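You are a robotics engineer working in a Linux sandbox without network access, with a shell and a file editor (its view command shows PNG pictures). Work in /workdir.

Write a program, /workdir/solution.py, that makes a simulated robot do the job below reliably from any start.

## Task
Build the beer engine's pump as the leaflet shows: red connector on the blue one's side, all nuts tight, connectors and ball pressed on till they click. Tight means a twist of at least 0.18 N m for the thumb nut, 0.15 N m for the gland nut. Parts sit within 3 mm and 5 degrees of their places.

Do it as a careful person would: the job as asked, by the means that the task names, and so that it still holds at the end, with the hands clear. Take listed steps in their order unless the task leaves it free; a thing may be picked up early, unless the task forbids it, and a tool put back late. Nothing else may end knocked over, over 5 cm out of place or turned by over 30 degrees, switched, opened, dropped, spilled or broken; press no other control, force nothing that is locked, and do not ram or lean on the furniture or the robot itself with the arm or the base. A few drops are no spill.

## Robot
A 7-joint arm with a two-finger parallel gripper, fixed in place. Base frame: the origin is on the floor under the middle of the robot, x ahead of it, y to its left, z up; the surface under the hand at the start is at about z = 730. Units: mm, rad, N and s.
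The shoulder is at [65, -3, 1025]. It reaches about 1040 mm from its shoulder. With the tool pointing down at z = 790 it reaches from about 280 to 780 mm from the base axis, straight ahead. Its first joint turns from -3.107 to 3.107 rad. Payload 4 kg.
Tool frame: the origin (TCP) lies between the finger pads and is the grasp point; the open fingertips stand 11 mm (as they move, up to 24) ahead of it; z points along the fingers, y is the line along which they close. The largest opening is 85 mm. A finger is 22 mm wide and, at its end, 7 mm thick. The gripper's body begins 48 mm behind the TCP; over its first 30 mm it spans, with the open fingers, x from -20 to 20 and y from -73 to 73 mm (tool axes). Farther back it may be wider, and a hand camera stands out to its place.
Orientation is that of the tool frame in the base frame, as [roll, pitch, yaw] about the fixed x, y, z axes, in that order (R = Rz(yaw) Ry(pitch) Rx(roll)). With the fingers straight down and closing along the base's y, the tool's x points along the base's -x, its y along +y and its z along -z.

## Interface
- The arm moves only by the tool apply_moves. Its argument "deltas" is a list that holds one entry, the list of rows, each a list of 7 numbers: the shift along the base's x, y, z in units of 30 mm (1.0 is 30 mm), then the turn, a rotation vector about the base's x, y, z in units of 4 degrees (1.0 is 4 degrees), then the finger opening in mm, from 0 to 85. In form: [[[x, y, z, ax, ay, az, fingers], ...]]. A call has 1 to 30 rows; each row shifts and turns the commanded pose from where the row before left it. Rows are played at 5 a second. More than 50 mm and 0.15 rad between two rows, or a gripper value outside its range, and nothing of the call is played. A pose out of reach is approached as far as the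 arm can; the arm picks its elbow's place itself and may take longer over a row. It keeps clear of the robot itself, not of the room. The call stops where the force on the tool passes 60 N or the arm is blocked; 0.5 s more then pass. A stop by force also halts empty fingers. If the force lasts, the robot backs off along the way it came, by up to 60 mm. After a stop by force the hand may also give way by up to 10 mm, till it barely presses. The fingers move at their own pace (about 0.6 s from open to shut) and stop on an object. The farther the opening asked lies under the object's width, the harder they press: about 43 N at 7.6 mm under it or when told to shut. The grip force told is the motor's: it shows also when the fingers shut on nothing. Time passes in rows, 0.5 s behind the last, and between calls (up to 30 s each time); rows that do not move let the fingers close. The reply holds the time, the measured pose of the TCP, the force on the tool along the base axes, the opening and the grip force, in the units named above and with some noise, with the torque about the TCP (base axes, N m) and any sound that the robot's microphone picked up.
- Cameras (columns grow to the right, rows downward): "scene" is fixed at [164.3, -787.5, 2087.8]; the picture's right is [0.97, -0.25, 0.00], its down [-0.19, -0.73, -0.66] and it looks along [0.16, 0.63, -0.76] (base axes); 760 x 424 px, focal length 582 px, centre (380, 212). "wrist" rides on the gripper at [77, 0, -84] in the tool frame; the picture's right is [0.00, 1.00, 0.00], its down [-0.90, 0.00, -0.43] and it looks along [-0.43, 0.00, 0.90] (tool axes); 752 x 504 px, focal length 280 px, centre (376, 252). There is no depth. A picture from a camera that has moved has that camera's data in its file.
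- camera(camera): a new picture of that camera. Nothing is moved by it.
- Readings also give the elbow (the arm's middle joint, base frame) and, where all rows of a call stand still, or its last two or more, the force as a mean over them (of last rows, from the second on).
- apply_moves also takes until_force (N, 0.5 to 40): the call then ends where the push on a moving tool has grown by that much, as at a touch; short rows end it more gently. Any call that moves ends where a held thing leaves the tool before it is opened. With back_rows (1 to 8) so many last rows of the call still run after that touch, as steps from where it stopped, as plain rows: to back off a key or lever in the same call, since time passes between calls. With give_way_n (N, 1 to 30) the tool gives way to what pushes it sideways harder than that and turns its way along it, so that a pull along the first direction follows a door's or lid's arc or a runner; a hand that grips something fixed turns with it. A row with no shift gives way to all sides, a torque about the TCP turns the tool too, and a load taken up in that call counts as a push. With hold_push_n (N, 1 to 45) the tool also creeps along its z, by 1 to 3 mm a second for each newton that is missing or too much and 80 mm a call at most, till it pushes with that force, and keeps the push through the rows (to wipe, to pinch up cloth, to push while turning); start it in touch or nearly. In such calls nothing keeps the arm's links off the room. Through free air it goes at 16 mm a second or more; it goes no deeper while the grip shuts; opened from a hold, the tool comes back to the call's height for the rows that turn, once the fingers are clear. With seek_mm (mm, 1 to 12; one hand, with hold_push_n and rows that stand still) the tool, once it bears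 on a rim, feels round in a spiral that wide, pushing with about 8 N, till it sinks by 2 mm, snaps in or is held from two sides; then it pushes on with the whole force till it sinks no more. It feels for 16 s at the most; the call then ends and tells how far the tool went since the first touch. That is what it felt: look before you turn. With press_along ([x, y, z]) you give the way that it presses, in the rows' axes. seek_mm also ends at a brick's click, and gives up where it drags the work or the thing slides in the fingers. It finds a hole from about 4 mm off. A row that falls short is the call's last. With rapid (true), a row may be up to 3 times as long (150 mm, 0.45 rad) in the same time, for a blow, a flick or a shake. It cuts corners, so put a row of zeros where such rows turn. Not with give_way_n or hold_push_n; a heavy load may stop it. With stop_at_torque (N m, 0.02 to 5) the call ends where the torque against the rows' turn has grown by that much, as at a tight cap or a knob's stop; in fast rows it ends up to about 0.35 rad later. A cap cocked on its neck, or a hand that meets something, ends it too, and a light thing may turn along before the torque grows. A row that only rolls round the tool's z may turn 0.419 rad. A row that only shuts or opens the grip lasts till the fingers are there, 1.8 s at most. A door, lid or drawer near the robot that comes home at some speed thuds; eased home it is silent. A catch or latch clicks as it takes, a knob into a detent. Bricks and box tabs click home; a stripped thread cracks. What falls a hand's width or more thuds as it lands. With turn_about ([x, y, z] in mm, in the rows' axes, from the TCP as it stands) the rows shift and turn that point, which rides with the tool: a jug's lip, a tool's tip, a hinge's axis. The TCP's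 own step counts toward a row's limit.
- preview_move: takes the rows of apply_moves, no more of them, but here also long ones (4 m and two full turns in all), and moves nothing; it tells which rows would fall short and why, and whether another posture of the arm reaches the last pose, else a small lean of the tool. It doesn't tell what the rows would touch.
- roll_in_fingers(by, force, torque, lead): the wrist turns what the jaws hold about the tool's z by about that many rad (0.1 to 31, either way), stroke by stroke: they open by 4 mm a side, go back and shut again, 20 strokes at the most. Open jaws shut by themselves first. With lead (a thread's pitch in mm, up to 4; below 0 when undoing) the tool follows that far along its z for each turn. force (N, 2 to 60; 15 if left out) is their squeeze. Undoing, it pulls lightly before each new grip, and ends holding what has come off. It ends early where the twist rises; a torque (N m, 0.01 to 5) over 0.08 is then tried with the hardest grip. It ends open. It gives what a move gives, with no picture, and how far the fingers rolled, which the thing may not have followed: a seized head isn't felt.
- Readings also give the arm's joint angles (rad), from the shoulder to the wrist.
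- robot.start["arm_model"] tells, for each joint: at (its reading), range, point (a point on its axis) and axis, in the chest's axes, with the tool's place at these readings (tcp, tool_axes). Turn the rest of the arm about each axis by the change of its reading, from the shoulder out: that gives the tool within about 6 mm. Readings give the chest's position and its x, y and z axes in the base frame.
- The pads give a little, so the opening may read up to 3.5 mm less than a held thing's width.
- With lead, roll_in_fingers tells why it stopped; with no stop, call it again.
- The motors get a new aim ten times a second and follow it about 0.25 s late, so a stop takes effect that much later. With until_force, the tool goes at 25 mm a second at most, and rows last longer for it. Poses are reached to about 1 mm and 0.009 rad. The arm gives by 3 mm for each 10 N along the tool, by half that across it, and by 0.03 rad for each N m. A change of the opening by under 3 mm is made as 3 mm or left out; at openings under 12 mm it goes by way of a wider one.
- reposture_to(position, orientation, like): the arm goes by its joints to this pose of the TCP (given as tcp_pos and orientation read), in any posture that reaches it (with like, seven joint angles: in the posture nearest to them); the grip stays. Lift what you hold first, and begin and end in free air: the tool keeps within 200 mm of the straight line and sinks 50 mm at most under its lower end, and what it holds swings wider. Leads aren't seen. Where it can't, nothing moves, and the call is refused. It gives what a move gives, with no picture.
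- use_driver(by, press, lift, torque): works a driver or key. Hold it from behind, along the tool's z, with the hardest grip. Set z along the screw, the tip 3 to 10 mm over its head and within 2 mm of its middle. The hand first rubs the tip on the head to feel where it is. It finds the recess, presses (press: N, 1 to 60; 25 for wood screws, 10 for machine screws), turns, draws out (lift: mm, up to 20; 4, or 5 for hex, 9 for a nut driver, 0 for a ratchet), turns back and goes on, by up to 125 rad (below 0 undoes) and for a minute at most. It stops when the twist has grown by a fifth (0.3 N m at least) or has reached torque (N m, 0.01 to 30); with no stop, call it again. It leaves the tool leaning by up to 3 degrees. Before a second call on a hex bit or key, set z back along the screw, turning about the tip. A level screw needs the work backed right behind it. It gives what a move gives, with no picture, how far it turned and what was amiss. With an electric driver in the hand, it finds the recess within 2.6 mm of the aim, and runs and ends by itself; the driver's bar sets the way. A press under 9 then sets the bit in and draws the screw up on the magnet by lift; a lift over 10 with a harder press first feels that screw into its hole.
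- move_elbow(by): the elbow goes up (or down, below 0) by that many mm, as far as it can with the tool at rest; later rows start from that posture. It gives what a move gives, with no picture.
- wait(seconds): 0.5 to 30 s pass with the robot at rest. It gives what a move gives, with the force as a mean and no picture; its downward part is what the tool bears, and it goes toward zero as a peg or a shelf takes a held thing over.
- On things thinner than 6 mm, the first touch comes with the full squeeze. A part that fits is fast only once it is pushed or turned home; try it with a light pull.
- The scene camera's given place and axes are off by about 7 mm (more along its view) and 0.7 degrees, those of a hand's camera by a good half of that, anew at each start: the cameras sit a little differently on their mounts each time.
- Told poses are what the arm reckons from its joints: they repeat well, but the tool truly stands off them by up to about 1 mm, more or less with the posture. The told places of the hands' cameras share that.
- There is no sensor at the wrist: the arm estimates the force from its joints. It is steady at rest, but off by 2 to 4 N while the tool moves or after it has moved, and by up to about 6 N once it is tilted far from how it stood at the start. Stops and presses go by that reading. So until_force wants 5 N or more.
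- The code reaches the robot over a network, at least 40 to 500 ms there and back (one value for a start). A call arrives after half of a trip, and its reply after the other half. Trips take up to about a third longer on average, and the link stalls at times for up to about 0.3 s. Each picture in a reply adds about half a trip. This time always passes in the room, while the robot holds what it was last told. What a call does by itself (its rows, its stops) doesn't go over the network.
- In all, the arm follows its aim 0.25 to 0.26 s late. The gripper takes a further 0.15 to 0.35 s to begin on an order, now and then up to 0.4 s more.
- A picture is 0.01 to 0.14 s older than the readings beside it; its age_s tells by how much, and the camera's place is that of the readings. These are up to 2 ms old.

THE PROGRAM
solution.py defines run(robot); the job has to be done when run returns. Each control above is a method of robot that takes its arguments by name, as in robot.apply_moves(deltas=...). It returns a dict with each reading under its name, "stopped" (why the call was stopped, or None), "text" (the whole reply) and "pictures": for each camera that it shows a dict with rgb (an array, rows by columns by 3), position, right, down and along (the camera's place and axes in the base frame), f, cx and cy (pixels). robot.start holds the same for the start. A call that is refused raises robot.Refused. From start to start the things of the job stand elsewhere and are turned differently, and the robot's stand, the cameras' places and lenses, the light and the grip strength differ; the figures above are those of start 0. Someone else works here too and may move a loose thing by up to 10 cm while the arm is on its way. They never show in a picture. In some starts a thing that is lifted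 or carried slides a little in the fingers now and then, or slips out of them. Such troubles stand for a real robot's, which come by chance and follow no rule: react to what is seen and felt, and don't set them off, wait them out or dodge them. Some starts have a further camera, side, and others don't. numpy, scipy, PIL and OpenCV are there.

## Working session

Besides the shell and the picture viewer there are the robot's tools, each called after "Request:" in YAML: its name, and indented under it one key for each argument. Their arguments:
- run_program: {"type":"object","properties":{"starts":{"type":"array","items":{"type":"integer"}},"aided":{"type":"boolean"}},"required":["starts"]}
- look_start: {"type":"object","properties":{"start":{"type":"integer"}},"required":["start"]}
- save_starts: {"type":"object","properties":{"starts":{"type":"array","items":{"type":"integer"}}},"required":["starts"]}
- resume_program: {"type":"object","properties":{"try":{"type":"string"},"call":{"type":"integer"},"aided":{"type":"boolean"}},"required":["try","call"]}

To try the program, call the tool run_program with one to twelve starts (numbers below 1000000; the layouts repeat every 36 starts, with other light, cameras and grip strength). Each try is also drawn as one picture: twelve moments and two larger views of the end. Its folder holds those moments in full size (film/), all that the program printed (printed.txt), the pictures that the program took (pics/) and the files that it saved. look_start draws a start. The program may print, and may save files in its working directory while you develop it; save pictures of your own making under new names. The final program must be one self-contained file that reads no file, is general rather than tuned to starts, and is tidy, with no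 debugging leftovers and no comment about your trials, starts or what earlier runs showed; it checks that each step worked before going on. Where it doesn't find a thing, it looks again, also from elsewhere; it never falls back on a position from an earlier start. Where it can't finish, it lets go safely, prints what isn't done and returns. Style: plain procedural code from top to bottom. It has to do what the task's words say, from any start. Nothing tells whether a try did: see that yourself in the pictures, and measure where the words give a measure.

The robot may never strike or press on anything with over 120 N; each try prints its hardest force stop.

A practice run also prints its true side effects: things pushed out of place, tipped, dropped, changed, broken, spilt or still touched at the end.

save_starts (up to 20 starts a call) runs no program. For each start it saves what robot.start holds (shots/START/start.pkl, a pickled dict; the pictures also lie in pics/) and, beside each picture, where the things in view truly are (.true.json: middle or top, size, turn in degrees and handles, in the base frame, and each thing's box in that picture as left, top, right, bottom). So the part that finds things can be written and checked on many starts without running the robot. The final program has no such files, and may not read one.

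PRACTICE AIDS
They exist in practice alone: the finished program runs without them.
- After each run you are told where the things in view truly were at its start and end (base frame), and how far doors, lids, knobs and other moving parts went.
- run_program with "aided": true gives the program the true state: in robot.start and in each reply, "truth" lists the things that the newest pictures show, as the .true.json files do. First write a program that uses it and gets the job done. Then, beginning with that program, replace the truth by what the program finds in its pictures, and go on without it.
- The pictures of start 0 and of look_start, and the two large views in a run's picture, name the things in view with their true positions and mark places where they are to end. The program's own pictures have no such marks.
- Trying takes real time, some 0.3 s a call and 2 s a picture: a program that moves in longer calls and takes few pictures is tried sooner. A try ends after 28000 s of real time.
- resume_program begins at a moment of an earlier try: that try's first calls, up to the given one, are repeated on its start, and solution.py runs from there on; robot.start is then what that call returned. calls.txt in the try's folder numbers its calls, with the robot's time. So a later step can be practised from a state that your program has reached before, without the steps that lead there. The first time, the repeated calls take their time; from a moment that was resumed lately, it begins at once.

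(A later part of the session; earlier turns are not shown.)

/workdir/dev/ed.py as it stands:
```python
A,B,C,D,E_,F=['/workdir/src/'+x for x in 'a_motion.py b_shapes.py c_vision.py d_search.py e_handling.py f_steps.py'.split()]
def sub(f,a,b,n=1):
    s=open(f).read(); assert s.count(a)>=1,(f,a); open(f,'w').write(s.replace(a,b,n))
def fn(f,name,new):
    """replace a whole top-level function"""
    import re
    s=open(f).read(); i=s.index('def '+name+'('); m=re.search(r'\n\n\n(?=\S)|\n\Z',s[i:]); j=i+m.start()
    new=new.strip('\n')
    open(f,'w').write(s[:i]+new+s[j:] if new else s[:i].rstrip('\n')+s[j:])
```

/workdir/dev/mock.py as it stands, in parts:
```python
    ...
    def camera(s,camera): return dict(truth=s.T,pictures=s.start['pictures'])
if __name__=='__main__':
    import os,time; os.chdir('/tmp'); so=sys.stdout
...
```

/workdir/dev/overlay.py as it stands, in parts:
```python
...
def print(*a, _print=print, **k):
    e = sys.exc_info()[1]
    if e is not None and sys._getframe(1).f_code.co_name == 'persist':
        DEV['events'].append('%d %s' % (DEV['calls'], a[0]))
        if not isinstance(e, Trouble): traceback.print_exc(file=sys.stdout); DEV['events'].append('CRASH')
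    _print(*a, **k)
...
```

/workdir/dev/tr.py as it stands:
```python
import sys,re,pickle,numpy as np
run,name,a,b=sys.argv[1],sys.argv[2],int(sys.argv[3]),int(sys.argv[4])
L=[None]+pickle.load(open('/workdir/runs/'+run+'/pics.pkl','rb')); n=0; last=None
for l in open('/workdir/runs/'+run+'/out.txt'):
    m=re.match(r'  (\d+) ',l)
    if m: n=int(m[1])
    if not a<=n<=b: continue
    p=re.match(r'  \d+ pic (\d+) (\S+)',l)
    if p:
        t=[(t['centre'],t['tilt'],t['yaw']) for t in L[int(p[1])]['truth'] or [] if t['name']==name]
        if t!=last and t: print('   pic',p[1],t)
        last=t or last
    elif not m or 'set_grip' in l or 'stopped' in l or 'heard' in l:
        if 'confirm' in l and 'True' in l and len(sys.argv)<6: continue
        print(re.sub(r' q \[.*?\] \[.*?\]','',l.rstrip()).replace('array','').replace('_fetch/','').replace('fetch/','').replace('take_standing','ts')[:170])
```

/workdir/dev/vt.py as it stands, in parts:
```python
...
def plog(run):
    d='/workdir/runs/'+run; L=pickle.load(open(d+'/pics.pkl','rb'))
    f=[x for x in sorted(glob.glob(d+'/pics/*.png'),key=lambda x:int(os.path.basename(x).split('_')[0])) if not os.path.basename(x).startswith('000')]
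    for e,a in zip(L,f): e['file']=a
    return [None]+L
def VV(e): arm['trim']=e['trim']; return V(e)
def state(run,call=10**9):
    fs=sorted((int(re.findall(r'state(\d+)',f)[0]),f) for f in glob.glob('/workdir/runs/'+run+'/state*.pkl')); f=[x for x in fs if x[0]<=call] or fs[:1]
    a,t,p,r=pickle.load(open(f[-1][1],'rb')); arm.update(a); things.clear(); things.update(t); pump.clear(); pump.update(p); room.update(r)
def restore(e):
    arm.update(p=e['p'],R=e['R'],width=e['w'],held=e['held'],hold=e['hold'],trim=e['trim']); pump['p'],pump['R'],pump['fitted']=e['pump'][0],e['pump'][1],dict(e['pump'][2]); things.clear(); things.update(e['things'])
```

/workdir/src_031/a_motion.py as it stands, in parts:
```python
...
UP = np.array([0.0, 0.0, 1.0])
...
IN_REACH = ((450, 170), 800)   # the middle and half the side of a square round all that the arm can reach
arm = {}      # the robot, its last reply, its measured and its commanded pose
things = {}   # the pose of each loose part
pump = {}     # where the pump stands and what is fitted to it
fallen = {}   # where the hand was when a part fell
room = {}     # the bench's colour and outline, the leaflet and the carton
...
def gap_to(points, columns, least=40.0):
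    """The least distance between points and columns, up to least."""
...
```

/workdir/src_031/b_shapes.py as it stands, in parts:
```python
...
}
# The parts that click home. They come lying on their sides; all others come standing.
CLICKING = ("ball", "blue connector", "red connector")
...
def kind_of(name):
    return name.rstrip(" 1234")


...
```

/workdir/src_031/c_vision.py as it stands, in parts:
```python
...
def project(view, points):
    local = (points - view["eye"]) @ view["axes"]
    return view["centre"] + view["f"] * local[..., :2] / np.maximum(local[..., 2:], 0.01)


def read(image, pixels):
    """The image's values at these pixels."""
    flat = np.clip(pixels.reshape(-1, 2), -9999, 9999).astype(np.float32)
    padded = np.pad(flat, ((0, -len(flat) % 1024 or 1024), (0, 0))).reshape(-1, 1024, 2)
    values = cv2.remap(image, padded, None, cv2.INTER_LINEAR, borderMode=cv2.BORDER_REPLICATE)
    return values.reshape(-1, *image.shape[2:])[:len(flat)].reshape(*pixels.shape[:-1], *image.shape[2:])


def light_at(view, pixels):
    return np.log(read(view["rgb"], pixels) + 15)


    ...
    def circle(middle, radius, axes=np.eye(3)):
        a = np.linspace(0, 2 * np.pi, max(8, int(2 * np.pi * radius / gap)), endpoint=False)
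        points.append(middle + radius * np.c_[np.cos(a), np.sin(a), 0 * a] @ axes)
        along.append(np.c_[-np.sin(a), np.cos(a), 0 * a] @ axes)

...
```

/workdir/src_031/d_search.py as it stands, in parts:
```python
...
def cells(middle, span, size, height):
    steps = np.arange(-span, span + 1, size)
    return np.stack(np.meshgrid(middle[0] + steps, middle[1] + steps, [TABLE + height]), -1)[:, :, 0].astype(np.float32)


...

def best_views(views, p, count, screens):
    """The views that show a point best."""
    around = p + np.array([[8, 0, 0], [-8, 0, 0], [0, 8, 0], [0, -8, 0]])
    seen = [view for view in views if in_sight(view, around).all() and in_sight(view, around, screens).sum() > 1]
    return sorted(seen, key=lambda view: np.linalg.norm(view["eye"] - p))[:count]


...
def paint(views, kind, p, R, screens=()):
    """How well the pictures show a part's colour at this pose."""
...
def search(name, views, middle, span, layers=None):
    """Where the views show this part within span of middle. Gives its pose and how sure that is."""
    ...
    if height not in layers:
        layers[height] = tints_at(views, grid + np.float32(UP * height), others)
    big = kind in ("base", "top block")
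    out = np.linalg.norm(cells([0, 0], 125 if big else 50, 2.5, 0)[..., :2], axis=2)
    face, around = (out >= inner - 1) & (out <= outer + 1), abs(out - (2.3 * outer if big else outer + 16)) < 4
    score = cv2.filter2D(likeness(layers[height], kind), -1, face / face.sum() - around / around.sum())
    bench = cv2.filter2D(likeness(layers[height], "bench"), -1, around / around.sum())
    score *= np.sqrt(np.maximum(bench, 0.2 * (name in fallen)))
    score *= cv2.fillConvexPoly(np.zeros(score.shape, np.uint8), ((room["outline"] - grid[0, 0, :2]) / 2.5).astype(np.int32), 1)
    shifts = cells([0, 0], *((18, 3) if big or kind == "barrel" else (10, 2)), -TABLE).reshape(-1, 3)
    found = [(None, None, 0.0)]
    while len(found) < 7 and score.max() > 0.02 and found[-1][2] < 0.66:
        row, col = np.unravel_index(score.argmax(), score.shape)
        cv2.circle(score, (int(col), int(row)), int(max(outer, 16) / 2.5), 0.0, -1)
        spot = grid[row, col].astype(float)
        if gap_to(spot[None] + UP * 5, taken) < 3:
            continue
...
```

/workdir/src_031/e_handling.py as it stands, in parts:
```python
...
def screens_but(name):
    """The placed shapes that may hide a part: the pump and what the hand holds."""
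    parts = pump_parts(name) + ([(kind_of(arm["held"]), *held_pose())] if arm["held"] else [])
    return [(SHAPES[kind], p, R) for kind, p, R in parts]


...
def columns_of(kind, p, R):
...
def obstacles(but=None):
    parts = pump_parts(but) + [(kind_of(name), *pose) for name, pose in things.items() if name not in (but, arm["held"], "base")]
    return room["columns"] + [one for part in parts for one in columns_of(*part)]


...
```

View /tmp/a.png

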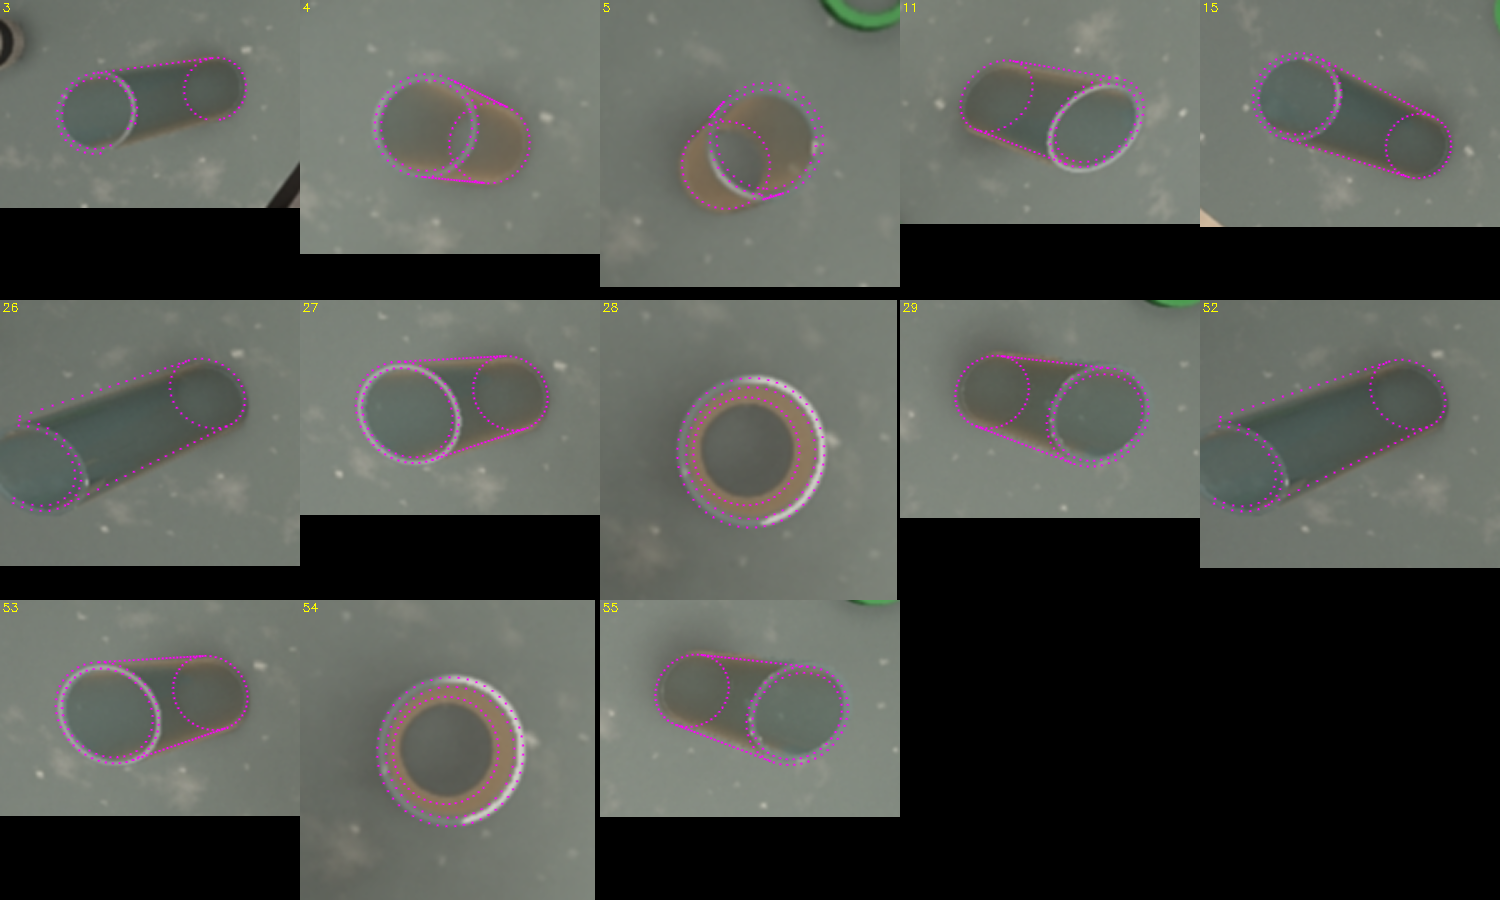

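```bash
cd /workdir/dev; cat t40.py; nproc; ls ../runs/*/pics.pkl | wc -l; ls ../runs/*/pics.pkl | cut -d/ -f3 | cut -d_ -f1 | uniq -c; ls ../runs/031_start1031; python3 tr.py 031_start1026 "top seal" 225 290 | cut -c1-170
```

```text
import vt
from vt import *
for run in sys.argv[1:]:
    L=plog(run); S=[e for e in L[1:] if 'survey' in e['tag'] and 'sweep' not in e['tag']]; state(run,0); fallen.clear()
    nxt=[e for e in L[1:] if 'survey' not in e['tag']][0]; restore(nxt); old=dict(things); things.clear(); arm['held']=None; oc=list(room['columns']); oo=room['outline']
    views=[]
    for e in S: e['trim']=nxt['trim']; views.append(VV(e))
    t=time.time(); map_room(views); layers={}; out=[]
    for name in sorted((s[0] for s in STEPS), key=lambda name: name in ("barrel", "ball")):
        p,R,sure=search(name,views,*IN_REACH,layers)
        if sure_enough(kind_of(name),sure): things[name]=p,R
        d=min([np.linalg.norm(p-q[0]) for n,q in old.items() if kind_of(n)==kind_of(name)] or [999]) if p is not None else 999
        if d>1 or sure<.6: out.append((name,round(d,1),round(float(sure),2)))
    print(run,len(S),out,len(oc),len(room['columns']),np.abs(np.array(oc[0][:2])-room['columns'][0][:2]).max().round() if oc else '',cv2.contourArea(room['outline'])/cv2.contourArea(oo),round(time.time()-t),flush=True)
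2
95
      8 017
      8 018
     10 021
      5 024
      3 025
     11 026
      4 027
     10 028
     12 029
     12 030
     12 031
calls.txt
film
film.png
out.txt
pics
pics.pkl
printed.txt
solution.py
state115.pkl
state61.pkl
state87.pkl
  228 343s let_go/set_grip   ('tcp', ([432.5, 427.5, 919.8])) F [-0.4 -2.2  1. ] w 28.9 0.0
    > refit_pump 0.26 [430.22 425.95 730.  ] 0.86
    > seen_in_place flap valve True [-1.71  0.08 63.  ] [0.78, 0.76] 0.41 []
== top seal 233
  241 360s ts/take/set_grip   ('tcp', ([120.6, 641.2, 761.3])) F [-0.2 -1.7  3.8] w 32.6 0.0
top seal: it does not show on the fingers
  249 371s free_hand/set_down/let_go/set_grip   ('tcp', ([105.8, 538.5, 760.7])) F [ 1.3 -0.2  1.3] w 14.4 0.1
== top seal 250
    > search top seal [121.   640.57 730.  ] [0. 0. 1.] 0.87
    > confirm top seal False [121.   640.57 730.  ] [0. 0. 1.] 0.87
  263 384s ts/take/set_grip   ('tcp', ([120.8, 641.2, 758.8])) F [ 0.9 -0.1  0.1] w 33.3 0.0
    > check_hold top seal [ 0.04  0.84 -0.  ] 0.78
    > check_hold top seal [-0.17 -0.35  0.  ] 0.84
    > refit_pump 0.32 [430.2  425.69 730.  ] 0.88
    > sight top seal [-1.2  0.2] 0.76
    > check_hold top seal [-0.23 -0.14 -0.  ] 0.76
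    > sight top seal [-1.38  0.28] 0.9
  280 406s let_go/set_grip   ('tcp', ([430.5, 427.1, 883.5])) F [-0.3 -0.7  1.5] w 15.5 0.0
    > refit_pump 0.27 [430.05 425.9  730.  ] 0.87
    > seen_in_place top seal True [ -1.55   0.45 123.  ] [0.82, 0.82] 0.8 []
== top block 285
```

```bash
cd /workdir; awk '$1>=236 && $1<=243 || $1>=258 && $1<=265' runs/031_start1026/out.txt | cut -c1-200; echo; awk '$1>=180 && $1<=187 || $1>=705 && $1<=712' runs/031_start1023/out.txt | cut -c1-200; echo; grep -h -A0 "take/set_grip" runs/029*/out.txt runs/031*/out.txt | awk '{print}' | grep "w 3[123]\.[0-9] 0\.[0-9]" | sed 's/.*array(\[//; s/\])) F/ /; s/ q .*//' | awk -F, '{print $3}' | sort | awk '{printf "%s; ", $0}' | cut -c1-3500
```

```text
  236 356s take_standing/take/travel   ('tcp', array([120.9, 640.6, 784.3])) F [ 0.3 -1.8  2.1] w 14.4 0.1 q [-0.22  0.22  1.12 -0.19] [1.38 1.06] 
  237 356s take_standing/take/travel   ('tcp', array([120.9, 640. , 781.6])) F [ 0.2 -1.5  1.5] w 14.4 0.1 q [-0.22  0.22  1.11 -0.19] [1.38 1.06] 
  238 pic 66 take_standing/take/look
  239 358s take_standing/take  until_force=12 ('tcp', array([120.7, 640.6, 762.6])) F [ 0.3 -1.4  2. ] w 14.4 0.0 q [-0.22  0.22  1.08 -0.19] [1.39 1.09] 
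  240 359s take_standing/take   ('tcp', array([120.4, 640.8, 759.1])) F [-0.1 -1.3  1.9] w 14.4 0.0 q [-0.22  0.22  1.07 -0.19] [1.39 1.1 ] 
  241 360s take_standing/take/set_grip   ('tcp', array([120.6, 641.2, 761.3])) F [-0.2 -1.7  3.8] w 32.6 0.0 q [-0.22  0.22  1.07 -0.19] [1.39 1.09] 
  242 361s take_standing/take/pause wait  ('tcp', array([120.6, 641.3, 761.3])) F [-0.3 -1.7  3.9] w 32.6 0.0 q [-0.22  0.22  1.07 -0.19] [1.39 1.09] 
  243 363s take_standing/take   ('part', array([ -59.83, -372.01,   26.6 ])) F [ 0.7 -1.3  0. ] w 32.6 0.1 q [-0.22  0.21  1.12 -0.19] [1.38 1.06] 
  258 379s take_standing/take  until_force=12 ('tcp', array([120.6, 641.8, 762.5])) F [ 0.  -0.2 -0.2] w 14.4 0.0 q [-0.22  0.22  1.09 -0.2 ] [1.39 1.09] 
  259 380s take_standing/take/settle   ('tcp', array([121.7, 641.5, 762.9])) F [ 0.4 -0.4 -0.6] w 14.4 0.1 q [-0.22  0.22  1.06 -0.21] [1.39 1.09] 
  260 381s take_standing/take/settle   ('tcp', array([120.4, 641.4, 761.3])) F [0.2 0.5 0.3] w 14.4 0.1 q [-0.22  0.22  1.08 -0.2 ] [1.39 1.1 ] 
  261 382s take_standing/take/settle   ('tcp', array([120.8, 641.4, 762.2])) F [ 1.2 -0.1  1. ] w 14.4 0.1 q [-0.22  0.22  1.07 -0.2 ] [1.38 1.09] 
  262 383s take_standing/take   ('tcp', array([120.8, 641.1, 758.6])) F [ 0.9 -0.1  0.1] w 14.4 0.0 q [-0.22  0.22  1.06 -0.2 ] [1.38 1.09] 
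  263 384s take_standing/take/set_grip   ('tcp', array([120.8, 641.2, 758.8])) F [ 0.9 -0.1  0.1] w 33.3 0.0 q [-0.22  0.22  1.06 -0.2 ] [1.38 1.09] 
  264 386s take_standing/take/pause wait  ('tcp', array([120.8, 641.2, 758.9])) F [ 0.9 -0.1  0.1] w 33.3 0.1 q [-0.22  0.22  1.06 -0.2 ] [1.38 1.09] 
  265 387s take_standing/take   ('part', array([ -60.53, -371.85,   28.3 ])) F [ 0.1 -0.8  0.7] w 33.3 0.1 q [-0.23  0.22  1.11 -0.19] [1.38 1.06] 

  180 294s take_standing/move_aside/take_anyhow/take  until_force=12 ('tcp', array([792.2, 314.1, 763.6])) F [ 0.2 -0.8  1.9] w 13.6 0.0 q [-0.24  0.31  0.87 -0.2 ] [0.34 1.25] 
  181 294s take_standing/move_aside/take_anyhow/take/settle   ('tcp', array([792.2, 314.1, 764.1])) F [ 0.3 -0.8  1.9] w 13.6 0.1 q [-0.24  0.31  0.87 -0.2 ] [0.34 1.24] 
  182 295s take_standing/move_aside/take_anyhow/take/settle   ('tcp', array([793.6, 313.3, 763.6])) F [ 1.1 -0.4  0.3] w 13.6 0.0 q [-0.24  0.31  0.9  -0.18] [0.34 1.26] 
  183 296s take_standing/move_aside/take_anyhow/take/settle   ('tcp', array([793.2, 314.6, 764.9])) F [ 0.9  0.5 -0.7] w 13.6 0.0 q [-0.24  0.31  0.88 -0.2 ] [0.35 1.25] 
  184 297s take_standing/move_aside/take_anyhow/take   ('tcp', array([793. , 314.6, 761.5])) F [ 1.  -0.2  0.3] w 13.6 0.0 q [-0.24  0.31  0.88 -0.2 ] [0.35 1.25] 
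  185 299s take_standing/move_aside/take_anyhow/take/set_grip   ('tcp', array([793.2, 314.5, 762.2])) F [ 0.8 -0.4  1.1] w 31.6 0.0 q [-0.24  0.31  0.88 -0.2 ] [0.35 1.25] 
  186 300s take_standing/move_aside/take_anyhow/take/pause wait  ('tcp', array([793.2, 314.6, 762.2])) F [ 1.2 -0.2  1.5] w 31.6 0.1 q [-0.24  0.31  0.88 -0.2 ] [0.35 1.25] 
  187 302s take_standing/move_aside/take_anyhow/take   ('part', array([ 225.13, -336.45,   27.99])) F [0.  0.  0.8] w 31.6 0.0 q [-0.24  0.3   0.92 -0.19] [0.35 1.22] 
  705 pic 223 take_standing/move_aside/take_anyhow/take/look
  706 1104s take_standing/move_aside/take_anyhow/take  until_force=12 ('tcp', array([789.6, 314.1, 765.1])) F [1.3 0.6 1. ] w 14.4 0.0 q [-0.17  0.23  0.86 -0.16] [0.37 1.23] 
  707 1104s take_standing/move_aside/take_anyhow/take/settle   ('tcp', array([789.2, 314.9, 764.8])) F [1.2 0.7 0.6] w 14.4 0.2 q [-0.17  0.23  0.86 -0.16] [0.37 1.23] 
  708 1105s take_standing/move_aside/take_anyhow/take/settle   ('tcp', array([788.9, 315.7, 764.1])) F [ 0.8  0.  -0.3] w 14.4 0.0 q [-0.17  0.23  0.86 -0.16] [0.36 1.23] 
  709 1106s take_standing/move_aside/take_anyhow/take   ('tcp', array([789.3, 315.8, 761.4])) F [1.7 1.2 0.4] w 14.4 0.1 q [-0.17  0.23  0.86 -0.16] [0.36 1.24] 
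  710 1108s take_standing/move_aside/take_anyhow/take/set_grip   ('tcp', array([789.2, 316. , 760.9])) F [ 2.1  0.9 -0.2] w 32.1 0.1 q [-0.17  0.23  0.86 -0.16] [0.36 1.24] 
  711 1109s take_standing/move_aside/take_anyhow/take/pause wait  ('tcp', array([789.2, 316. , 760.8])) F [ 2.1  0.9 -0.2] w 32.1 0.1 q [-0.17  0.23  0.86 -0.16] [0.36 1.24] 
  712 1111s take_standing/move_aside/take_anyhow/take   ('part', array([ 226.92, -333.01,   28.56])) F [ 0.1 -0.8 -0.7] w 32.1 0.0 q [-0.17  0.22  0.91 -0.15] [0.36 1.2 ] 

 755.6  [1.3 0.9 1.7] w 32.9 0.2;  755.8  [ 0.3 -0.8  1. ] w 32.8 0.1;  755.9  [-0.5  0.1  1.5] w 33.2 0.1;  756.   [ 0.7  0.2 -0.3] w 32.6 0.0;  756.1  [ 1.   0.3 -0.1] w 32.8 0.0;  756.1  [-1.  -1.5  0.3] w 32.3 0.1;  756.1  [-1.2  1.1 -1.9] w 32.8 0.0;  756.1  [-2.  -1.5 -1.6] w 33.2 0.1;  756.2  [ 1.1  1.1 -0.1] w 32.3 0.1;  756.2  [-1.   1.7  2. ] w 33.3 0.1;  756.3  [ 0.7 -0.6 -1. ] w 32.8 0.1;  756.3  [-0.6 -1.6 -1.4] w 33.3 0.1;  756.3  [-1.7 -0.7  2.1] w 32.8 0.0;  756.3  [1.3 0.8 2.4] w 32.8 0.1;  756.4  [ 0.7  0.  -1.2] w 32.8 0.1;  756.4  [-0.3 -0.5 -1.2] w 32.8 0.0;  756.4  [-0.8  0.   1.3] w 33.1 0.1;  756.5  [-0.5  0.4  1.4] w 33.2 0.1;  756.5  [0.5 2.  0.5] w 32.7 0.1;  756.8  [-0.2  0.1 -0.5] w 32.6 0.0;  756.8  [-0.3  1.2 -0.3] w 32.9 0.0;  756.9  [ 0.6 -2.  -0.8] w 32.4 0.1;  757.   [-0.2 -0.8 -0.4] w 33.2 0.1;  757.1  [ 1.6 -1.   1. ] w 33.1 0.1;  758.3  [ 0.1 -0.5  0.5] w 32.3 0.1;  758.3  [-0.4 -1.6  1.7] w 32.0 0.1;  758.3  [-1.1 -1.7 -0.1] w 32.3 0.1;  758.5  [ 0.6 -1.6  1.3] w 33.2 0.0;  758.5  [ 0.8 -1.2 -0.4] w 31.2 0.1;  758.6  [ 0.  -0.4  1.1] w 33.1 0.1;  758.6  [ 1.6 -1.3  1.6] w 33.2 0.0;  758.6  [-0.5 -0.3 -0.1] w 32.8 0.1;  758.7  [ 0.1 -0.7  0.6] w 32.0 0.1;  758.8  [ 0.1 -0.9  0.7] w 33.1 0.0;  758.8  [ 0.3 -0.3 -0.4] w 33.3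 0.2;  758.8  [ 0.9  0.2 -0.6] w 32.8 0.2;  758.8  [ 0.9 -0.1  0.1] w 33.3 0.0;  758.9  [0.  0.4 3.2] w 33.2 0.1;  758.9  [0.2 0.1 0.9] w 33.6 0.1;  758.9  [1.  0.6 0.1] w 33.2 0.1;  759.   [-0.6  1.   0.2] w 32.8 0.0;  759.   [1.3 0.9 2. ] w 32.9 0.1;  759.1  [ 0.1  1.2 -1.1] w 32.6 0.1;  759.1  [-0.5  1.4 -0.7] w 32.3 0.1;  759.1  [-0.9  0.5  0.1] w 33.3 0.1;  759.1  [0.  1.  0.7] w 33.3 0.1;  759.2  [ 1.1  0.8 -1.4] w 33.2 0.0;  759.2  [-2.2  0.2  0.4] w 33.2 0.0;  759.3  [-0.6  0.   1.2] w 33.2 0.0;  759.6  [-0.9 -1.1 -1. ] w 33.2 0.1;  759.6  [-1.4 -1.1 -0.1] w 32.3 0.1;  760.9  [ 2.1  0.9 -0.2] w 32.1 0.1;  761.3  [-0.2 -1.7  3.8] w 32.6 0.0;  761.4  [ 0.   0.1 -0.1] w 31.7 0.1;  761.9  [1.2 0.7 2.1] w 31.6 0.0;  762.   [2.2 1.4 2.4] w 31.6 0.1;  762.1  [ 1.5 -1.   2.1] w 32.1 0.0;  762.1  [2.2 0.5 2.6] w 31.6 0.0;  762.2  [ 0.8 -0.4  1.1] w 31.6 0.0;  762.2  [1.6 0.6 0.9] w 31.6 0.2;  762.3  [1.4 0.2 1. ] w 31.6 0.1;  762.3  [1.4 0.8 0.1] w 32.1 0.1;  762.4  [ 2.6 -0.4  1.7] w 32.3 0.2;  762.4  [0.3 1.5 1.5] w 31.6 0.3;  762.4  [1.4 1.6 1.4] w 32.3 0.6; 
```

```bash
cd /workdir; grep -h "check_hold \(top\|bottom\) seal" runs/02[6-9]*/out.txt runs/031*/out.txt | awk '{print $NF}' | sort -n | uniq -c | tr '\n' ' '; cd dev; cat > t49.py <<'E'
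import vt
from vt import *
def circles(views, grid, radius):
    offsets = cells([0, 0], 35, 2.5, 0)
    ring = np.exp(-0.5 * ((np.linalg.norm(offsets[..., :2], axis=2) - radius) / 2) ** 2)
    kernel = ring * np.exp(-2j * np.arctan2(offsets[..., 1], offsets[..., 0])) / ring.sum()
    total, weights = 0, 1e-9
    for view in views:
        pixels = project(view, grid)
        light = light_at(view, pixels).mean(2)
        slope = cv2.Sobel(light, -1, 1, 0, scale=1 / 8) + 1j * cv2.Sobel(light, -1, 0, 1, scale=1 / 8)
        weight = cv2.erode(read(view["clear"], pixels), None) * (300 / np.linalg.norm(grid - view["eye"], axis=-1)) ** 3
        total, weights = total + weight * slope ** 2 / (abs(slope) ** 2 + (2*view["floor"]) ** 2), weights + weight
    grain = total / weights
    return cv2.filter2D(grain.real, -1, kernel.real) - cv2.filter2D(grain.imag, -1, kernel.imag)
def load_survey(run):
    L=plog(run); S=[e for e in L[1:] if 'survey' in e['tag'] and 'sweep' not in e['tag']]; state(run,0); fallen.clear()
    nxt=[e for e in L[1:] if 'survey' not in e['tag']][0]; restore(nxt); arm['held']=None; pump['fitted']={}
    views=[]
    for e in S: e['trim']=nxt['trim']; views.append(VV(e))
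    return views
if __name__=='__main__':
  for run in sys.argv[1:]:
    try:
        views=load_survey(run); true=things.pop('barrel',(np.array([242.5,449,730]),))[0]; taken=obstacles()
    except Exception as e: print(run,'skip',repr(e)); continue
    t=time.time(); grid=cells(*IN_REACH,2.5,94.8); sc=circles(views,grid,23.5); t=time.time()-t
    sc*=cv2.fillConvexPoly(np.zeros(sc.shape, np.uint8), ((room["outline"] - grid[0, 0, :2]) / 2.5).astype(np.int32), 1)
    out=[]
    while len(out)<4:
        r,c=np.unravel_index(sc.argmax(),sc.shape); s=sc[r,c]; cv2.circle(sc,(int(c),int(r)),8,0.,-1); spot=grid[r,c]*[1,1,0]+UP*730
        if gap_to(spot[None]+UP*5,taken)<3: continue
        out.append('%d:%.2f'%(np.linalg.norm(spot-true),s))
    print(run,out,round(t,1),flush=True)
E
python3 t49.py $(ls ../runs | grep "^0\(29\|31\|30\)") 
```

```text
      1 0.45       3 0.46       1 0.49       1 0.5       1 0.61       3 0.66       3 0.67       3 0.68       4 0.69      10 0.7       3 0.71       9 0.72       9 0.73      14 0.74      14 0.75      11 0.76      20 0.77      24 0.78      19 0.79      16 0.8      24 0.81      10 0.82      16 0.83      13 0.84       7 0.85       9 0.86       5 0.87       2 0.88       2 0.89       1 0.9       1 0.91 029_start1008 ['2:0.25', '749:0.19', '283:0.18', '889:0.17'] 0.7
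029_start1009 ['139:0.40', '2:0.34', '376:0.22', '475:0.20'] 0.6
029_start1010 ['1:0.31', '834:0.21', '889:0.15', '863:0.14'] 0.6
029_start1011 ['1:0.35', '778:0.21', '402:0.21', '522:0.20'] 0.6
029_start1012 ['1:0.34', '425:0.22', '520:0.20', '234:0.19'] 0.6
029_start1013 ['2:0.44', '1008:0.23', '296:0.23', '586:0.22'] 0.6
029_start1014 ['0:0.30', '472:0.20', '595:0.19', '385:0.17'] 0.6
029_start1015 ['0:0.43', '720:0.24', '323:0.22', '751:0.22'] 0.6
029_start1016 ['1:0.28', '278:0.21', '675:0.20', '293:0.17'] 0.6
029_start1017 ['2:0.32', '665:0.25', '653:0.23', '480:0.16'] 0.6
029_start1018 ['0:0.30', '911:0.26', '800:0.25', '893:0.20'] 0.6
029_start1019 ['2:0.31', '656:0.23', '807:0.22', '304:0.20'] 0.5
030_start2000 ['0:0.24', '116:0.21', '211:0.20', '906:0.15'] 0.5
030_start2001 ['2:0.41', '207:0.35', '412:0.22', '190:0.21'] 0.5
030_start2002 ['1:0.44', '806:0.24', '801:0.23', '201:0.21'] 0.5
030_start2003 ['2:0.39', '868:0.24', '547:0.17', '713:0.16'] 0.5
030_start2004 ['329:0.30', '2:0.27', '759:0.23', '674:0.23'] 0.6
030_start2005 ['1:0.29', '388:0.20', '48:0.19', '414:0.18'] 0.6
030_start2006 ['3:0.45', '885:0.26', '760:0.26', '386:0.24'] 0.6
030_start2007 ['1:0.33', '450:0.23', '625:0.22', '551:0.22'] 0.6
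030_start2008 ['2:0.54', '909:0.23', '796:0.21', '267:0.18'] 0.6
030_start2009 ['0:0.46', '159:0.24', '755:0.23', '643:0.22'] 0.6
030_start2010 ['1:0.29', '73:0.28', '49:0.22', '246:0.21'] 0.6
030_start2011 ['1:0.34', '233:0.26', '501:0.19', '658:0.19'] 0.6
031_start1020 ['3:0.45', '67:0.24', '438:0.24', '605:0.23'] 0.6
031_start1021 ['384:0.27', '1:0.21', '571:0.19', '547:0.18'] 0.6
031_start1022 ['2:0.33', '215:0.23', '826:0.20', '957:0.19'] 0.6
031_start1023 ['779:0.25', '1:0.24', '871:0.23', '762:0.22'] 0.6
031_start1024 ['2:0.38', '490:0.24', '508:0.17', '209:0.16'] 0.6
031_start1025 ['0:0.39', '419:0.24', '446:0.20', '506:0.19'] 0.6
031_start1026 ['1:0.41', '704:0.21', '299:0.21', '827:0.21'] 0.6
031_start1027 ['2:0.38', '423:0.27', '417:0.24', '712:0.22'] 0.6
031_start1028 ['3:0.44', '782:0.27', '905:0.26', '111:0.26'] 0.6
031_start1029 ['1:0.45', '210:0.33', '373:0.20', '192:0.20'] 0.6
031_start1030 ['2:0.41', '410:0.28', '806:0.22', '802:0.20'] 0.6
031_start1031 ['4:0.40', '742:0.20', '820:0.16', '279:0.16'] 0.6
```

```bash
cd /workdir; python3 - <<'E'
import glob,re,collections,numpy as np
S=collections.defaultdict(list)
for f in sorted(glob.glob('runs/02[4-9]*/out.txt')+glob.glob('runs/03*/out.txt')):
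    seen=set()
    for l in open(f):
        if l.startswith('==') or '> survey' in l: break
        m=re.match(r'    > search (.*?) (\[|None).* (\S+)$',l)
        if m and m[1] not in seen: seen.add(m[1]); S[m[1].rstrip(' 1234')].append((float(m[3]),f.split('/')[1][:3]+'_'+f.split('/')[1][9:]))
for k,v in S.items(): print(k,len(v),sorted(v)[:6],np.median([x[0] for x in v]))
E
```

```text
base 70 [(0.46, '028_910'), (0.47, '027_910'), (0.48, '026_207'), (0.48, '028_207'), (0.49, '029_1008'), (0.51, '024_0')] 0.66
foot valve 70 [(0.63, '030_2011'), (0.66, '024_13'), (0.73, '024_0'), (0.73, '025_13'), (0.73, '029_1008'), (0.74, '024_9')] 0.85
bottom seal 70 [(0.68, '031_1031'), (0.71, '029_1015'), (0.72, '026_187'), (0.73, '028_187'), (0.75, '030_2000'), (0.77, '024_30')] 0.88
piston 70 [(0.66, '031_1023'), (0.66, '031_1031'), (0.69, '030_2000'), (0.7, '024_9'), (0.73, '024_3'), (0.73, '030_2010')] 0.81
flap valve 70 [(0.69, '026_184'), (0.7, '028_184'), (0.71, '030_2000'), (0.71, '031_1027'), (0.74, '028_187'), (0.74, '031_1023')] 0.83
top seal 70 [(0.67, '026_207'), (0.71, '028_187'), (0.72, '028_207'), (0.73, '026_187'), (0.73, '031_1023'), (0.73, '031_1027')] 0.86
top block 70 [(0.67, '031_1023'), (0.69, '024_30'), (0.7, '026_207'), (0.74, '030_2008'), (0.75, '029_1009'), (0.76, '026_195')] 0.82
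thumb nut 280 [(0.3, '028_184'), (0.61, '031_1027'), (0.62, '031_1022'), (0.62, '031_1031'), (0.63, '031_1031'), (0.66, '026_207')] 0.855
gland seal 70 [(0.77, '031_1023'), (0.79, '026_184'), (0.8, '028_184'), (0.81, '025_0'), (0.81, '029_1013'), (0.82, '029_1008')] 0.89
gland nut 70 [(0.41, '027_915'), (0.41, '028_915'), (0.46, '026_195'), (0.66, '026_207'), (0.7, '028_207'), (0.7, '029_1008')] 0.8
blue connector 70 [(0.61, '031_1027'), (0.63, '031_1031'), (0.64, '024_30'), (0.64, '026_207'), (0.65, '026_184'), (0.65, '030_2000')] 0.795
red connector 70 [(0.56, '031_1031'), (0.62, '026_194'), (0.63, '031_1022'), (0.64, '025_0'), (0.67, '028_910'), (0.68, '024_0')] 0.77
barrel 70 [(0.07, '031_1031'), (0.43, '031_1021'), (0.44, '029_1008'), (0.45, '025_0'), (0.46, '024_3'), (0.47, '024_0')] 0.63
ball 70 [(0.51, '026_207'), (0.55, '025_30'), (0.56, '028_184'), (0.58, '028_207'), (0.6, '027_910'), (0.6, '030_2002')] 0.71
```

```bash
cd /workdir/dev; cat > e2.py <<'E'
exec(open('ed.py').read())
sub(B,'''# The parts that click home.''','''# Glass and bright metal take on the room's colours. They are also sought by a circle: its radius and height.
SHINY = {"barrel": (23.5, 94.8), "gland nut": (16.7, 20.2), "ball": (10.4, 10.4)}
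# The parts that click home.''')
sub(D,'''def best_views(''','''def circles_at(views, grid, radius):
    """How plainly the views show a level circle of this radius round each cell of the grid."""
    total, weights = 0, 1e-9
    for view in views:
        pixels = project(view, grid)
        light = light_at(view, pixels).mean(2)
        slope = cv2.Sobel(light, -1, 1, 0, scale=1 / 8) + 1j * cv2.Sobel(light, -1, 0, 1, scale=1 / 8)
        weight = cv2.erode(read(view["clear"], pixels), None) * (300 / np.linalg.norm(grid - view["eye"], axis=-1)) ** 3
        total, weights = total + weight * slope ** 2 / (abs(slope) ** 2 + 4 * view["floor"] ** 2), weights + weight
    offsets = cells([0, 0], 35, 2.5, 0) @ [1, 1j, 0]
    ring = np.exp(-0.5 * ((abs(offsets) - radius) / 2) ** 2)
    kernel, grain = ring / ring.sum() * np.exp(2j * np.angle(offsets)), total / weights
    return cv2.filter2D(grain.real, -1, kernel.real) + cv2.filter2D(grain.imag, -1, kernel.imag)


def best_views(''')
sub(D,'''    score *= cv2.fillConvexPoly(''','''    if kind in SHINY and views:
        score += np.maximum(circles_at(views, grid + UP * SHINY[kind][1], SHINY[kind][0]), 0)
    score *= cv2.fillConvexPoly(''')
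E
python3 e2.py; cat > t50.py <<'E'
import vt
from vt import *
from t49 import load_survey
_r=vt.refit; rec=[]
def refit2(name,p,R,views,*a):
    r=_r(name,p,R,views,*a); k=kind_of(name); o=screens_but(name)
    pa=paint(views,k,r[0],r[1],o); rec.append((r[0],r[1],r[2]/np.clip(0.1+2.5*pa,0,1),pa,r[2])); return r
vt.refit=refit2
import pickle
for run in sys.argv[1:]:
    try: views=load_survey(run)
    except Exception as e: continue
    line=run; layers={}
    for n in ('gland nut','barrel','ball'):
        if n not in things and n!='barrel': continue
        keep=things.pop(n,(np.array([242.5,449,730]),np.eye(3))); hide={m:things.pop(m) for m in {'gland nut':('blue connector','red connector','barrel','ball'),'barrel':('ball',),'ball':()}[n] if m in things}
        rec.clear(); search(n,views,*IN_REACH,layers); tr=[r for r in rec if np.linalg.norm(r[0]-keep[0])<6]; k=len(rec)//5
        # the part hidden
        things['x']=keep; ob=vt.obstacles; vt.obstacles=lambda b=None,n=n,keep=keep:[*columns_of(n,*keep),*[c for c in (lambda t:(ob(b),things.__setitem__('x',t))[0])(things.pop('x'))]]
        tr=max(tr,key=lambda r:r[4]) if tr else (0,0,0,0)
        rec.clear(); search(n,views,*IN_REACH,layers); vt.obstacles=ob; things.pop('x')
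        fa=[r for r in rec if np.linalg.norm(r[0]-keep[0])>30]; fa=max(fa,key=lambda r:r[2]) if fa else (0,0,0,0)
        line+=' | %s %d T %.2f p%.2f F %.2f p%.2f'%(n[:6],k,tr[2],tr[3],fa[2],fa[3])
        things[n]=keep; things.update(hide)
    print(line,flush=True)
E
R=($(ls ../runs | grep "^0\(2[4-9]\|31\|30\)")); export OMP_NUM_THREADS=1; (python3 t50.py ${R[@]:0:35} > /tmp/a1.txt 2>&1 &) ; python3 t50.py ${R[@]:35} > /tmp/a2.txt 2>&1; sleep 20; cat /tmp/a1.txt /tmp/a2.txt
```

```text
024_start0 | gland  0 T 0.72 p0.82 F 0.39 p0.18 | barrel 1 T 0.47 p0.47 F 0.31 p0.00 | ball 6 T 0.65 p0.61 F 0.53 p0.00
024_start13 | gland  0 T 0.79 p0.73 F 0.45 p0.20 | barrel 1 T 0.61 p0.51 F 0.32 p0.07 | ball 2 T 0.70 p0.39 F 0.39 p0.22
024_start3 | gland  0 T 0.77 p0.68 F 0.34 p0.03 | barrel 1 T 0.48 p0.39 F 0.34 p0.01 | ball 6 T 0.65 p0.61 F 0.52 p0.10
024_start30 | gland  0 T 0.74 p0.82 F 0.40 p0.21 | barrel 1 T 0.57 p0.74 F 0.33 p0.03 | ball 6 T 0.61 p0.53 F 0.50 p0.70
024_start9 | gland  0 T 0.76 p0.72 F 0.42 p0.19 | barrel 1 T 0.53 p0.40 F 0.36 p0.00 | ball 1 T 0.67 p0.55 F 0.36 p0.22
025_start0 | gland  0 T 0.74 p0.74 F 0.38 p0.18 | barrel 1 T 0.45 p0.44 F 0.30 p0.00 | ball 6 T 0.61 p0.57 F 0.49 p0.67
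025_start13 | gland  0 T 0.81 p0.74 F 0.42 p0.13 | barrel 1 T 0.62 p0.49 F 0.30 p0.05 | ball 6 T 0.65 p0.42 F 0.38 p0.29
025_start30 | gland  0 T 0.78 p0.79 F 0.40 p0.21 | barrel 1 T 0.59 p0.76 F 0.32 p0.00 | ball 6 T 0.60 p0.51 F 0.46 p0.65
026_start184 | gland  0 T 0.75 p0.71 F 0.37 p0.29 | barrel 1 T 0.54 p0.60 F 0.33 p0.00 | ball 6 T 0.65 p0.34 F 0.47 p0.83
026_start185 | gland  0 T 0.81 p0.85 F 0.43 p0.23 | barrel 1 T 0.60 p0.76 F 0.36 p0.00 | ball 1 T 0.76 p0.41 F 0.39 p0.17
026_start187 | gland  0 T 0.81 p0.74 F 0.41 p0.01 | barrel 1 T 0.65 p0.55 F 0.30 p0.03 | ball 6 T 0.78 p0.30 F 0.46 p0.04
026_start190 | gland  0 T 0.86 p0.83 F 0.47 p0.22 | barrel 1 T 0.64 p0.52 F 0.38 p0.03 | ball 1 T 0.82 p0.33 F 0.52 p0.80
026_start191 | gland  0 T 0.80 p0.78 F 0.47 p0.25 | barrel 1 T 0.64 p0.63 F 0.35 p0.00 | ball 1 T 0.79 p0.33 F 0.53 p0.73
026_start192 | gland  0 T 0.83 p0.58 F 0.39 p0.13 | barrel 0 T 0.70 p0.53 F 0.37 p0.00 | ball 1 T 0.83 p0.41 F 0.50 p0.21
026_start194 | gland  0 T 0.76 p0.82 F 0.40 p0.25 | barrel 1 T 0.54 p0.48 F 0.27 p0.04 | ball 1 T 0.74 p0.36 F 0.54 p0.82
026_start195 | gland  0 T 0.00 p0.00 F 0.45 p0.20 | barrel 1 T 0.64 p0.41 F 0.40 p0.00 | ball 1 T 0.76 p0.50 F 0.56 p0.10
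026_start199 | gland  0 T 0.81 p0.82 F 0.40 p0.15 | barrel 0 T 0.66 p0.66 F 0.29 p0.00 | ball 1 T 0.80 p0.72 F 0.32 p0.14
026_start207 | gland  1 T 0.64 p0.73 F 0.41 p0.02 | barrel 1 T 0.50 p0.70 F 0.29 p0.02 | ball 6 T 0.51 p0.45 F 0.40 p0.18
026_start214 | gland  0 T 0.83 p0.75 F 0.50 p0.15 | barrel 0 T 0.67 p0.46 F 0.30 p0.00 | ball 1 T 0.83 p0.49 F 0.38 p0.16
027_start900 | gland  0 T 0.78 p0.81 F 0.43 p0.23 | barrel 1 T 0.56 p0.49 F 0.30 p0.00 | ball 1 T 0.70 p0.53 F 0.55 p0.76
027_start901 | gland  0 T 0.83 p0.74 F 0.41 p0.07 | barrel 1 T 0.54 p0.55 F 0.28 p0.13 | ball 1 T 0.70 p0.35 F 0.46 p0.33
027_start910 | gland  0 T 0.74 p0.79 F 0.42 p0.26 | barrel 1 T 0.55 p0.43 F 0.35 p0.06 | ball 6 T 0.60 p0.55 F 0.36 p0.03
027_start915 | barrel 1 T 0.62 p0.55 F 0.40 p0.00 | ball 1 T 0.81 p0.42 F 0.55 p0.18
028_start184 | gland  0 T 0.77 p0.70 F 0.36 p0.29 | barrel 1 T 0.53 p0.66 F 0.28 p0.01 | ball 6 T 0.62 p0.32 F 0.48 p0.66
028_start187 | gland  0 T 0.83 p0.74 F 0.40 p0.01 | barrel 1 T 0.65 p0.57 F 0.30 p0.04 | ball 2 T 0.66 p0.40 F 0.47 p0.05
028_start191 | gland  0 T 0.83 p0.77 F 0.49 p0.24 | barrel 1 T 0.65 p0.63 F 0.31 p0.00 | ball 1 T 0.78 p0.35 F 0.55 p0.72
028_start192 | gland  0 T 0.84 p0.57 F 0.41 p0.14 | barrel 0 T 0.71 p0.54 F 0.37 p0.00 | ball 1 T 0.82 p0.50 F 0.49 p0.01
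028_start199 | gland  0 T 0.82 p0.83 F 0.41 p0.00 | barrel 0 T 0.68 p0.66 F 0.31 p0.00 | ball 1 T 0.78 p0.69 F 0.41 p0.03
028_start207 | gland  0 T 0.69 p0.74 F 0.38 p0.02 | barrel 1 T 0.50 p0.65 F 0.29 p0.02 | ball 6 T 0.58 p0.44 F 0.40 p0.12
028_start900 | gland  0 T 0.79 p0.80 F 0.41 p0.24 | barrel 1 T 0.55 p0.49 F 0.30 p0.00 | ball 1 T 0.67 p0.52 F 0.52 p0.00
028_start901 | gland  0 T 0.81 p0.74 F 0.39 p0.61 | barrel 1 T 0.54 p0.55 F 0.29 p0.13 | ball 1 T 0.71 p0.35 F 0.47 p0.32
028_start910 | gland  0 T 0.72 p0.79 F 0.40 p0.25 | barrel 1 T 0.56 p0.43 F 0.36 p0.04 | ball 6 T 0.59 p0.57 F 0.45 p0.12
028_start915 | barrel 1 T 0.63 p0.58 F 0.39 p0.00 | ball 1 T 0.80 p0.50 F 0.55 p0.11
029_start1008 | gland  0 T 0.73 p0.72 F 0.46 p0.00 | barrel 1 T 0.44 p0.49 F 0.30 p0.00 | ball 6 T 0.65 p0.72 F 0.39 p0.71
029_start1009 | gland  0 T 0.82 p0.77 F 0.42 p0.18 | barrel 1 T 0.64 p0.60 F 0.36 p0.04 | ball 1 T 0.71 p0.46 F 0.41 p0.18
029_start1010 | gland  0 T 0.79 p0.84 F 0.42 p0.34 | barrel 1 T 0.59 p0.53 F 0.26 p0.00 | ball 1 T 0.76 p0.38 F 0.51 p0.41
029_start1011 | gland  0 T 0.79 p0.63 F 0.43 p0.11 | barrel 1 T 0.60 p0.37 F 0.32 p0.01 | ball 1 T 0.81 p0.63 F 0.46 p0.04
029_start1012 | gland  0 T 0.84 p0.75 F 0.45 p0.20 | barrel 0 T 0.72 p0.37 F 0.37 p0.00 | ball 1 T 0.79 p0.44 F 0.61 p0.85
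029_start1013 | gland  0 T 0.83 p0.79 F 0.51 p0.12 | barrel 0 T 0.68 p0.64 F 0.33 p0.06 | ball 1 T 0.78 p0.56 F 0.50 p0.08
029_start1014 | gland  0 T 0.82 p0.77 F 0.35 p0.15 | barrel 1 T 0.63 p0.41 F 0.37 p0.03 | ball 1 T 0.78 p0.48 F 0.36 p0.19
029_start1015 | gland  0 T 0.82 p0.81 F 0.44 p0.13 | barrel 0 T 0.69 p0.59 F 0.31 p0.01 | ball 6 T 0.76 p0.27 F 0.47 p0.04
029_start1016 | gland  0 T 0.82 p0.82 F 0.38 p0.18 | barrel 1 T 0.56 p0.68 F 0.34 p0.04 | ball 1 T 0.72 p0.50 F 0.40 p0.20
029_start1017 | gland  0 T 0.81 p0.69 F 0.37 p0.04 | barrel 0 T 0.66 p0.63 F 0.33 p0.07 | ball 1 T 0.79 p0.55 F 0.40 p0.22
029_start1018 | gland  0 T 0.81 p0.84 F 0.45 p0.23 | barrel 1 T 0.58 p0.44 F 0.39 p0.05 | ball 6 T 0.75 p0.31 F 0.52 p0.52
029_start1019 | gland  0 T 0.85 p0.81 F 0.41 p0.16 | barrel 0 T 0.71 p0.72 F 0.40 p0.00 | ball 1 T 0.82 p0.32 F 0.35 p0.25
030_start2000 | gland  0 T 0.82 p0.72 F 0.36 p0.11 | barrel 1 T 0.54 p0.52 F 0.31 p0.00 | ball 1 T 0.68 p0.52 F 0.46 p0.20
030_start2001 | gland  0 T 0.84 p0.75 F 0.33 p0.13 | barrel 0 T 0.69 p0.45 F 0.30 p0.00 | ball 1 T 0.81 p0.52 F 0.44 p0.16
030_start2002 | gland  0 T 0.80 p0.82 F 0.41 p0.16 | barrel 0 T 0.66 p0.55 F 0.32 p0.02 | ball 6 T 0.77 p0.28 F 0.49 p0.11
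030_start2003 | gland  0 T 0.77 p0.80 F 0.41 p0.01 | barrel 0 T 0.68 p0.53 F 0.30 p0.00 | ball 1 T 0.69 p0.71 F 0.34 p0.25
030_start2004 | gland  0 T 0.82 p0.81 F 0.38 p0.03 | barrel 1 T 0.55 p0.53 F 0.36 p0.04 | ball 1 T 0.74 p0.79 F 0.48 p0.64
030_start2005 | gland  0 T 0.80 p0.71 F 0.38 p0.32 | barrel 1 T 0.63 p0.50 F 0.34 p0.03 | ball 1 T 0.69 p0.61 F 0.40 p0.36
030_start2006 | gland  0 T 0.76 p0.77 F 0.41 p0.18 | barrel 1 T 0.52 p0.63 F 0.27 p0.00 | ball 2 T 0.68 p0.42 F 0.34 p0.03
030_start2007 | gland  0 T 0.79 p0.77 F 0.44 p0.18 | barrel 1 T 0.63 p0.71 F 0.39 p0.01 | ball 1 T 0.81 p0.55 F 0.41 p0.16
030_start2008 | gland  0 T 0.79 p0.81 F 0.38 p0.01 | barrel 1 T 0.64 p0.49 F 0.33 p0.00 | ball 1 T 0.75 p0.35 F 0.33 p0.17
030_start2009 | gland  0 T 0.75 p0.83 F 0.46 p0.26 | barrel 0 T 0.71 p0.53 F 0.31 p0.00 | ball 1 T 0.81 p0.42 F 0.56 p0.79
030_start2010 | gland  0 T 0.81 p0.81 F 0.43 p0.19 | barrel 1 T 0.58 p0.58 F 0.29 p0.05 | ball 1 T 0.66 p0.56 F 0.43 p0.21
030_start2011 | gland  0 T 0.83 p0.59 F 0.45 p0.31 | barrel 1 T 0.65 p0.53 F 0.31 p0.03 | ball 1 T 0.79 p0.72 F 0.53 p0.82
031_start1020 | gland  0 T 0.83 p0.69 F 0.43 p0.00 | barrel 0 T 0.67 p0.65 F 0.30 p0.00 | ball 1 T 0.78 p0.54 F 0.49 p0.00
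031_start1021 | gland  0 T 0.81 p0.77 F 0.47 p0.15 | barrel 1 T 0.69 p0.21 F 0.33 p0.17 | ball 1 T 0.72 p0.37 F 0.49 p0.00
031_start1022 | gland  0 T 0.84 p0.82 F 0.50 p0.27 | barrel 1 T 0.62 p0.45 F 0.33 p0.03 | ball 1 T 0.86 p0.34 F 0.63 p0.79
031_start1023 | gland  0 T 0.72 p0.42 F 0.44 p0.21 | barrel 1 T 0.58 p0.45 F 0.33 p0.00 | ball 1 T 0.71 p0.40 F 0.45 p0.03
031_start1024 | gland  0 T 0.73 p0.74 F 0.42 p0.21 | barrel 1 T 0.58 p0.66 F 0.22 p0.00 | ball 1 T 0.70 p0.46 F 0.48 p0.73
031_start1025 | gland  0 T 0.79 p0.67 F 0.47 p0.01 | barrel 1 T 0.66 p0.65 F 0.24 p0.00 | ball 1 T 0.83 p0.60 F 0.39 p0.01
031_start1026 | gland  0 T 0.75 p0.74 F 0.37 p0.15 | barrel 0 T 0.66 p0.45 F 0.39 p0.00 | ball 1 T 0.71 p0.48 F 0.43 p0.68
031_start1027 | gland  0 T 0.79 p0.86 F 0.40 p0.16 | barrel 0 T 0.66 p0.60 F 0.29 p0.00 | ball 1 T 0.72 p0.57 F 0.45 p0.17
031_start1028 | gland  0 T 0.85 p0.85 F 0.48 p0.29 | barrel 0 T 0.74 p0.63 F 0.38 p0.00 | ball 1 T 0.82 p0.56 F 0.44 p0.16
031_start1029 | gland  0 T 0.81 p0.74 F 0.44 p0.25 | barrel 1 T 0.59 p0.71 F 0.33 p0.00 | ball 1 T 0.74 p0.60 F 0.50 p0.16
031_start1030 | gland  0 T 0.84 p0.89 F 0.47 p0.17 | barrel 1 T 0.64 p0.42 F 0.35 p0.01 | ball 2 T 0.82 p0.32 F 0.45 p0.04
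031_start1031 | gland  0 T 0.70 p0.80 F 0.51 p0.30 | barrel 1 T 0.64 p0.15 F 0.39 p0.01 | ball 6 T 0.64 p0.62 F 0.61 p0.83
```

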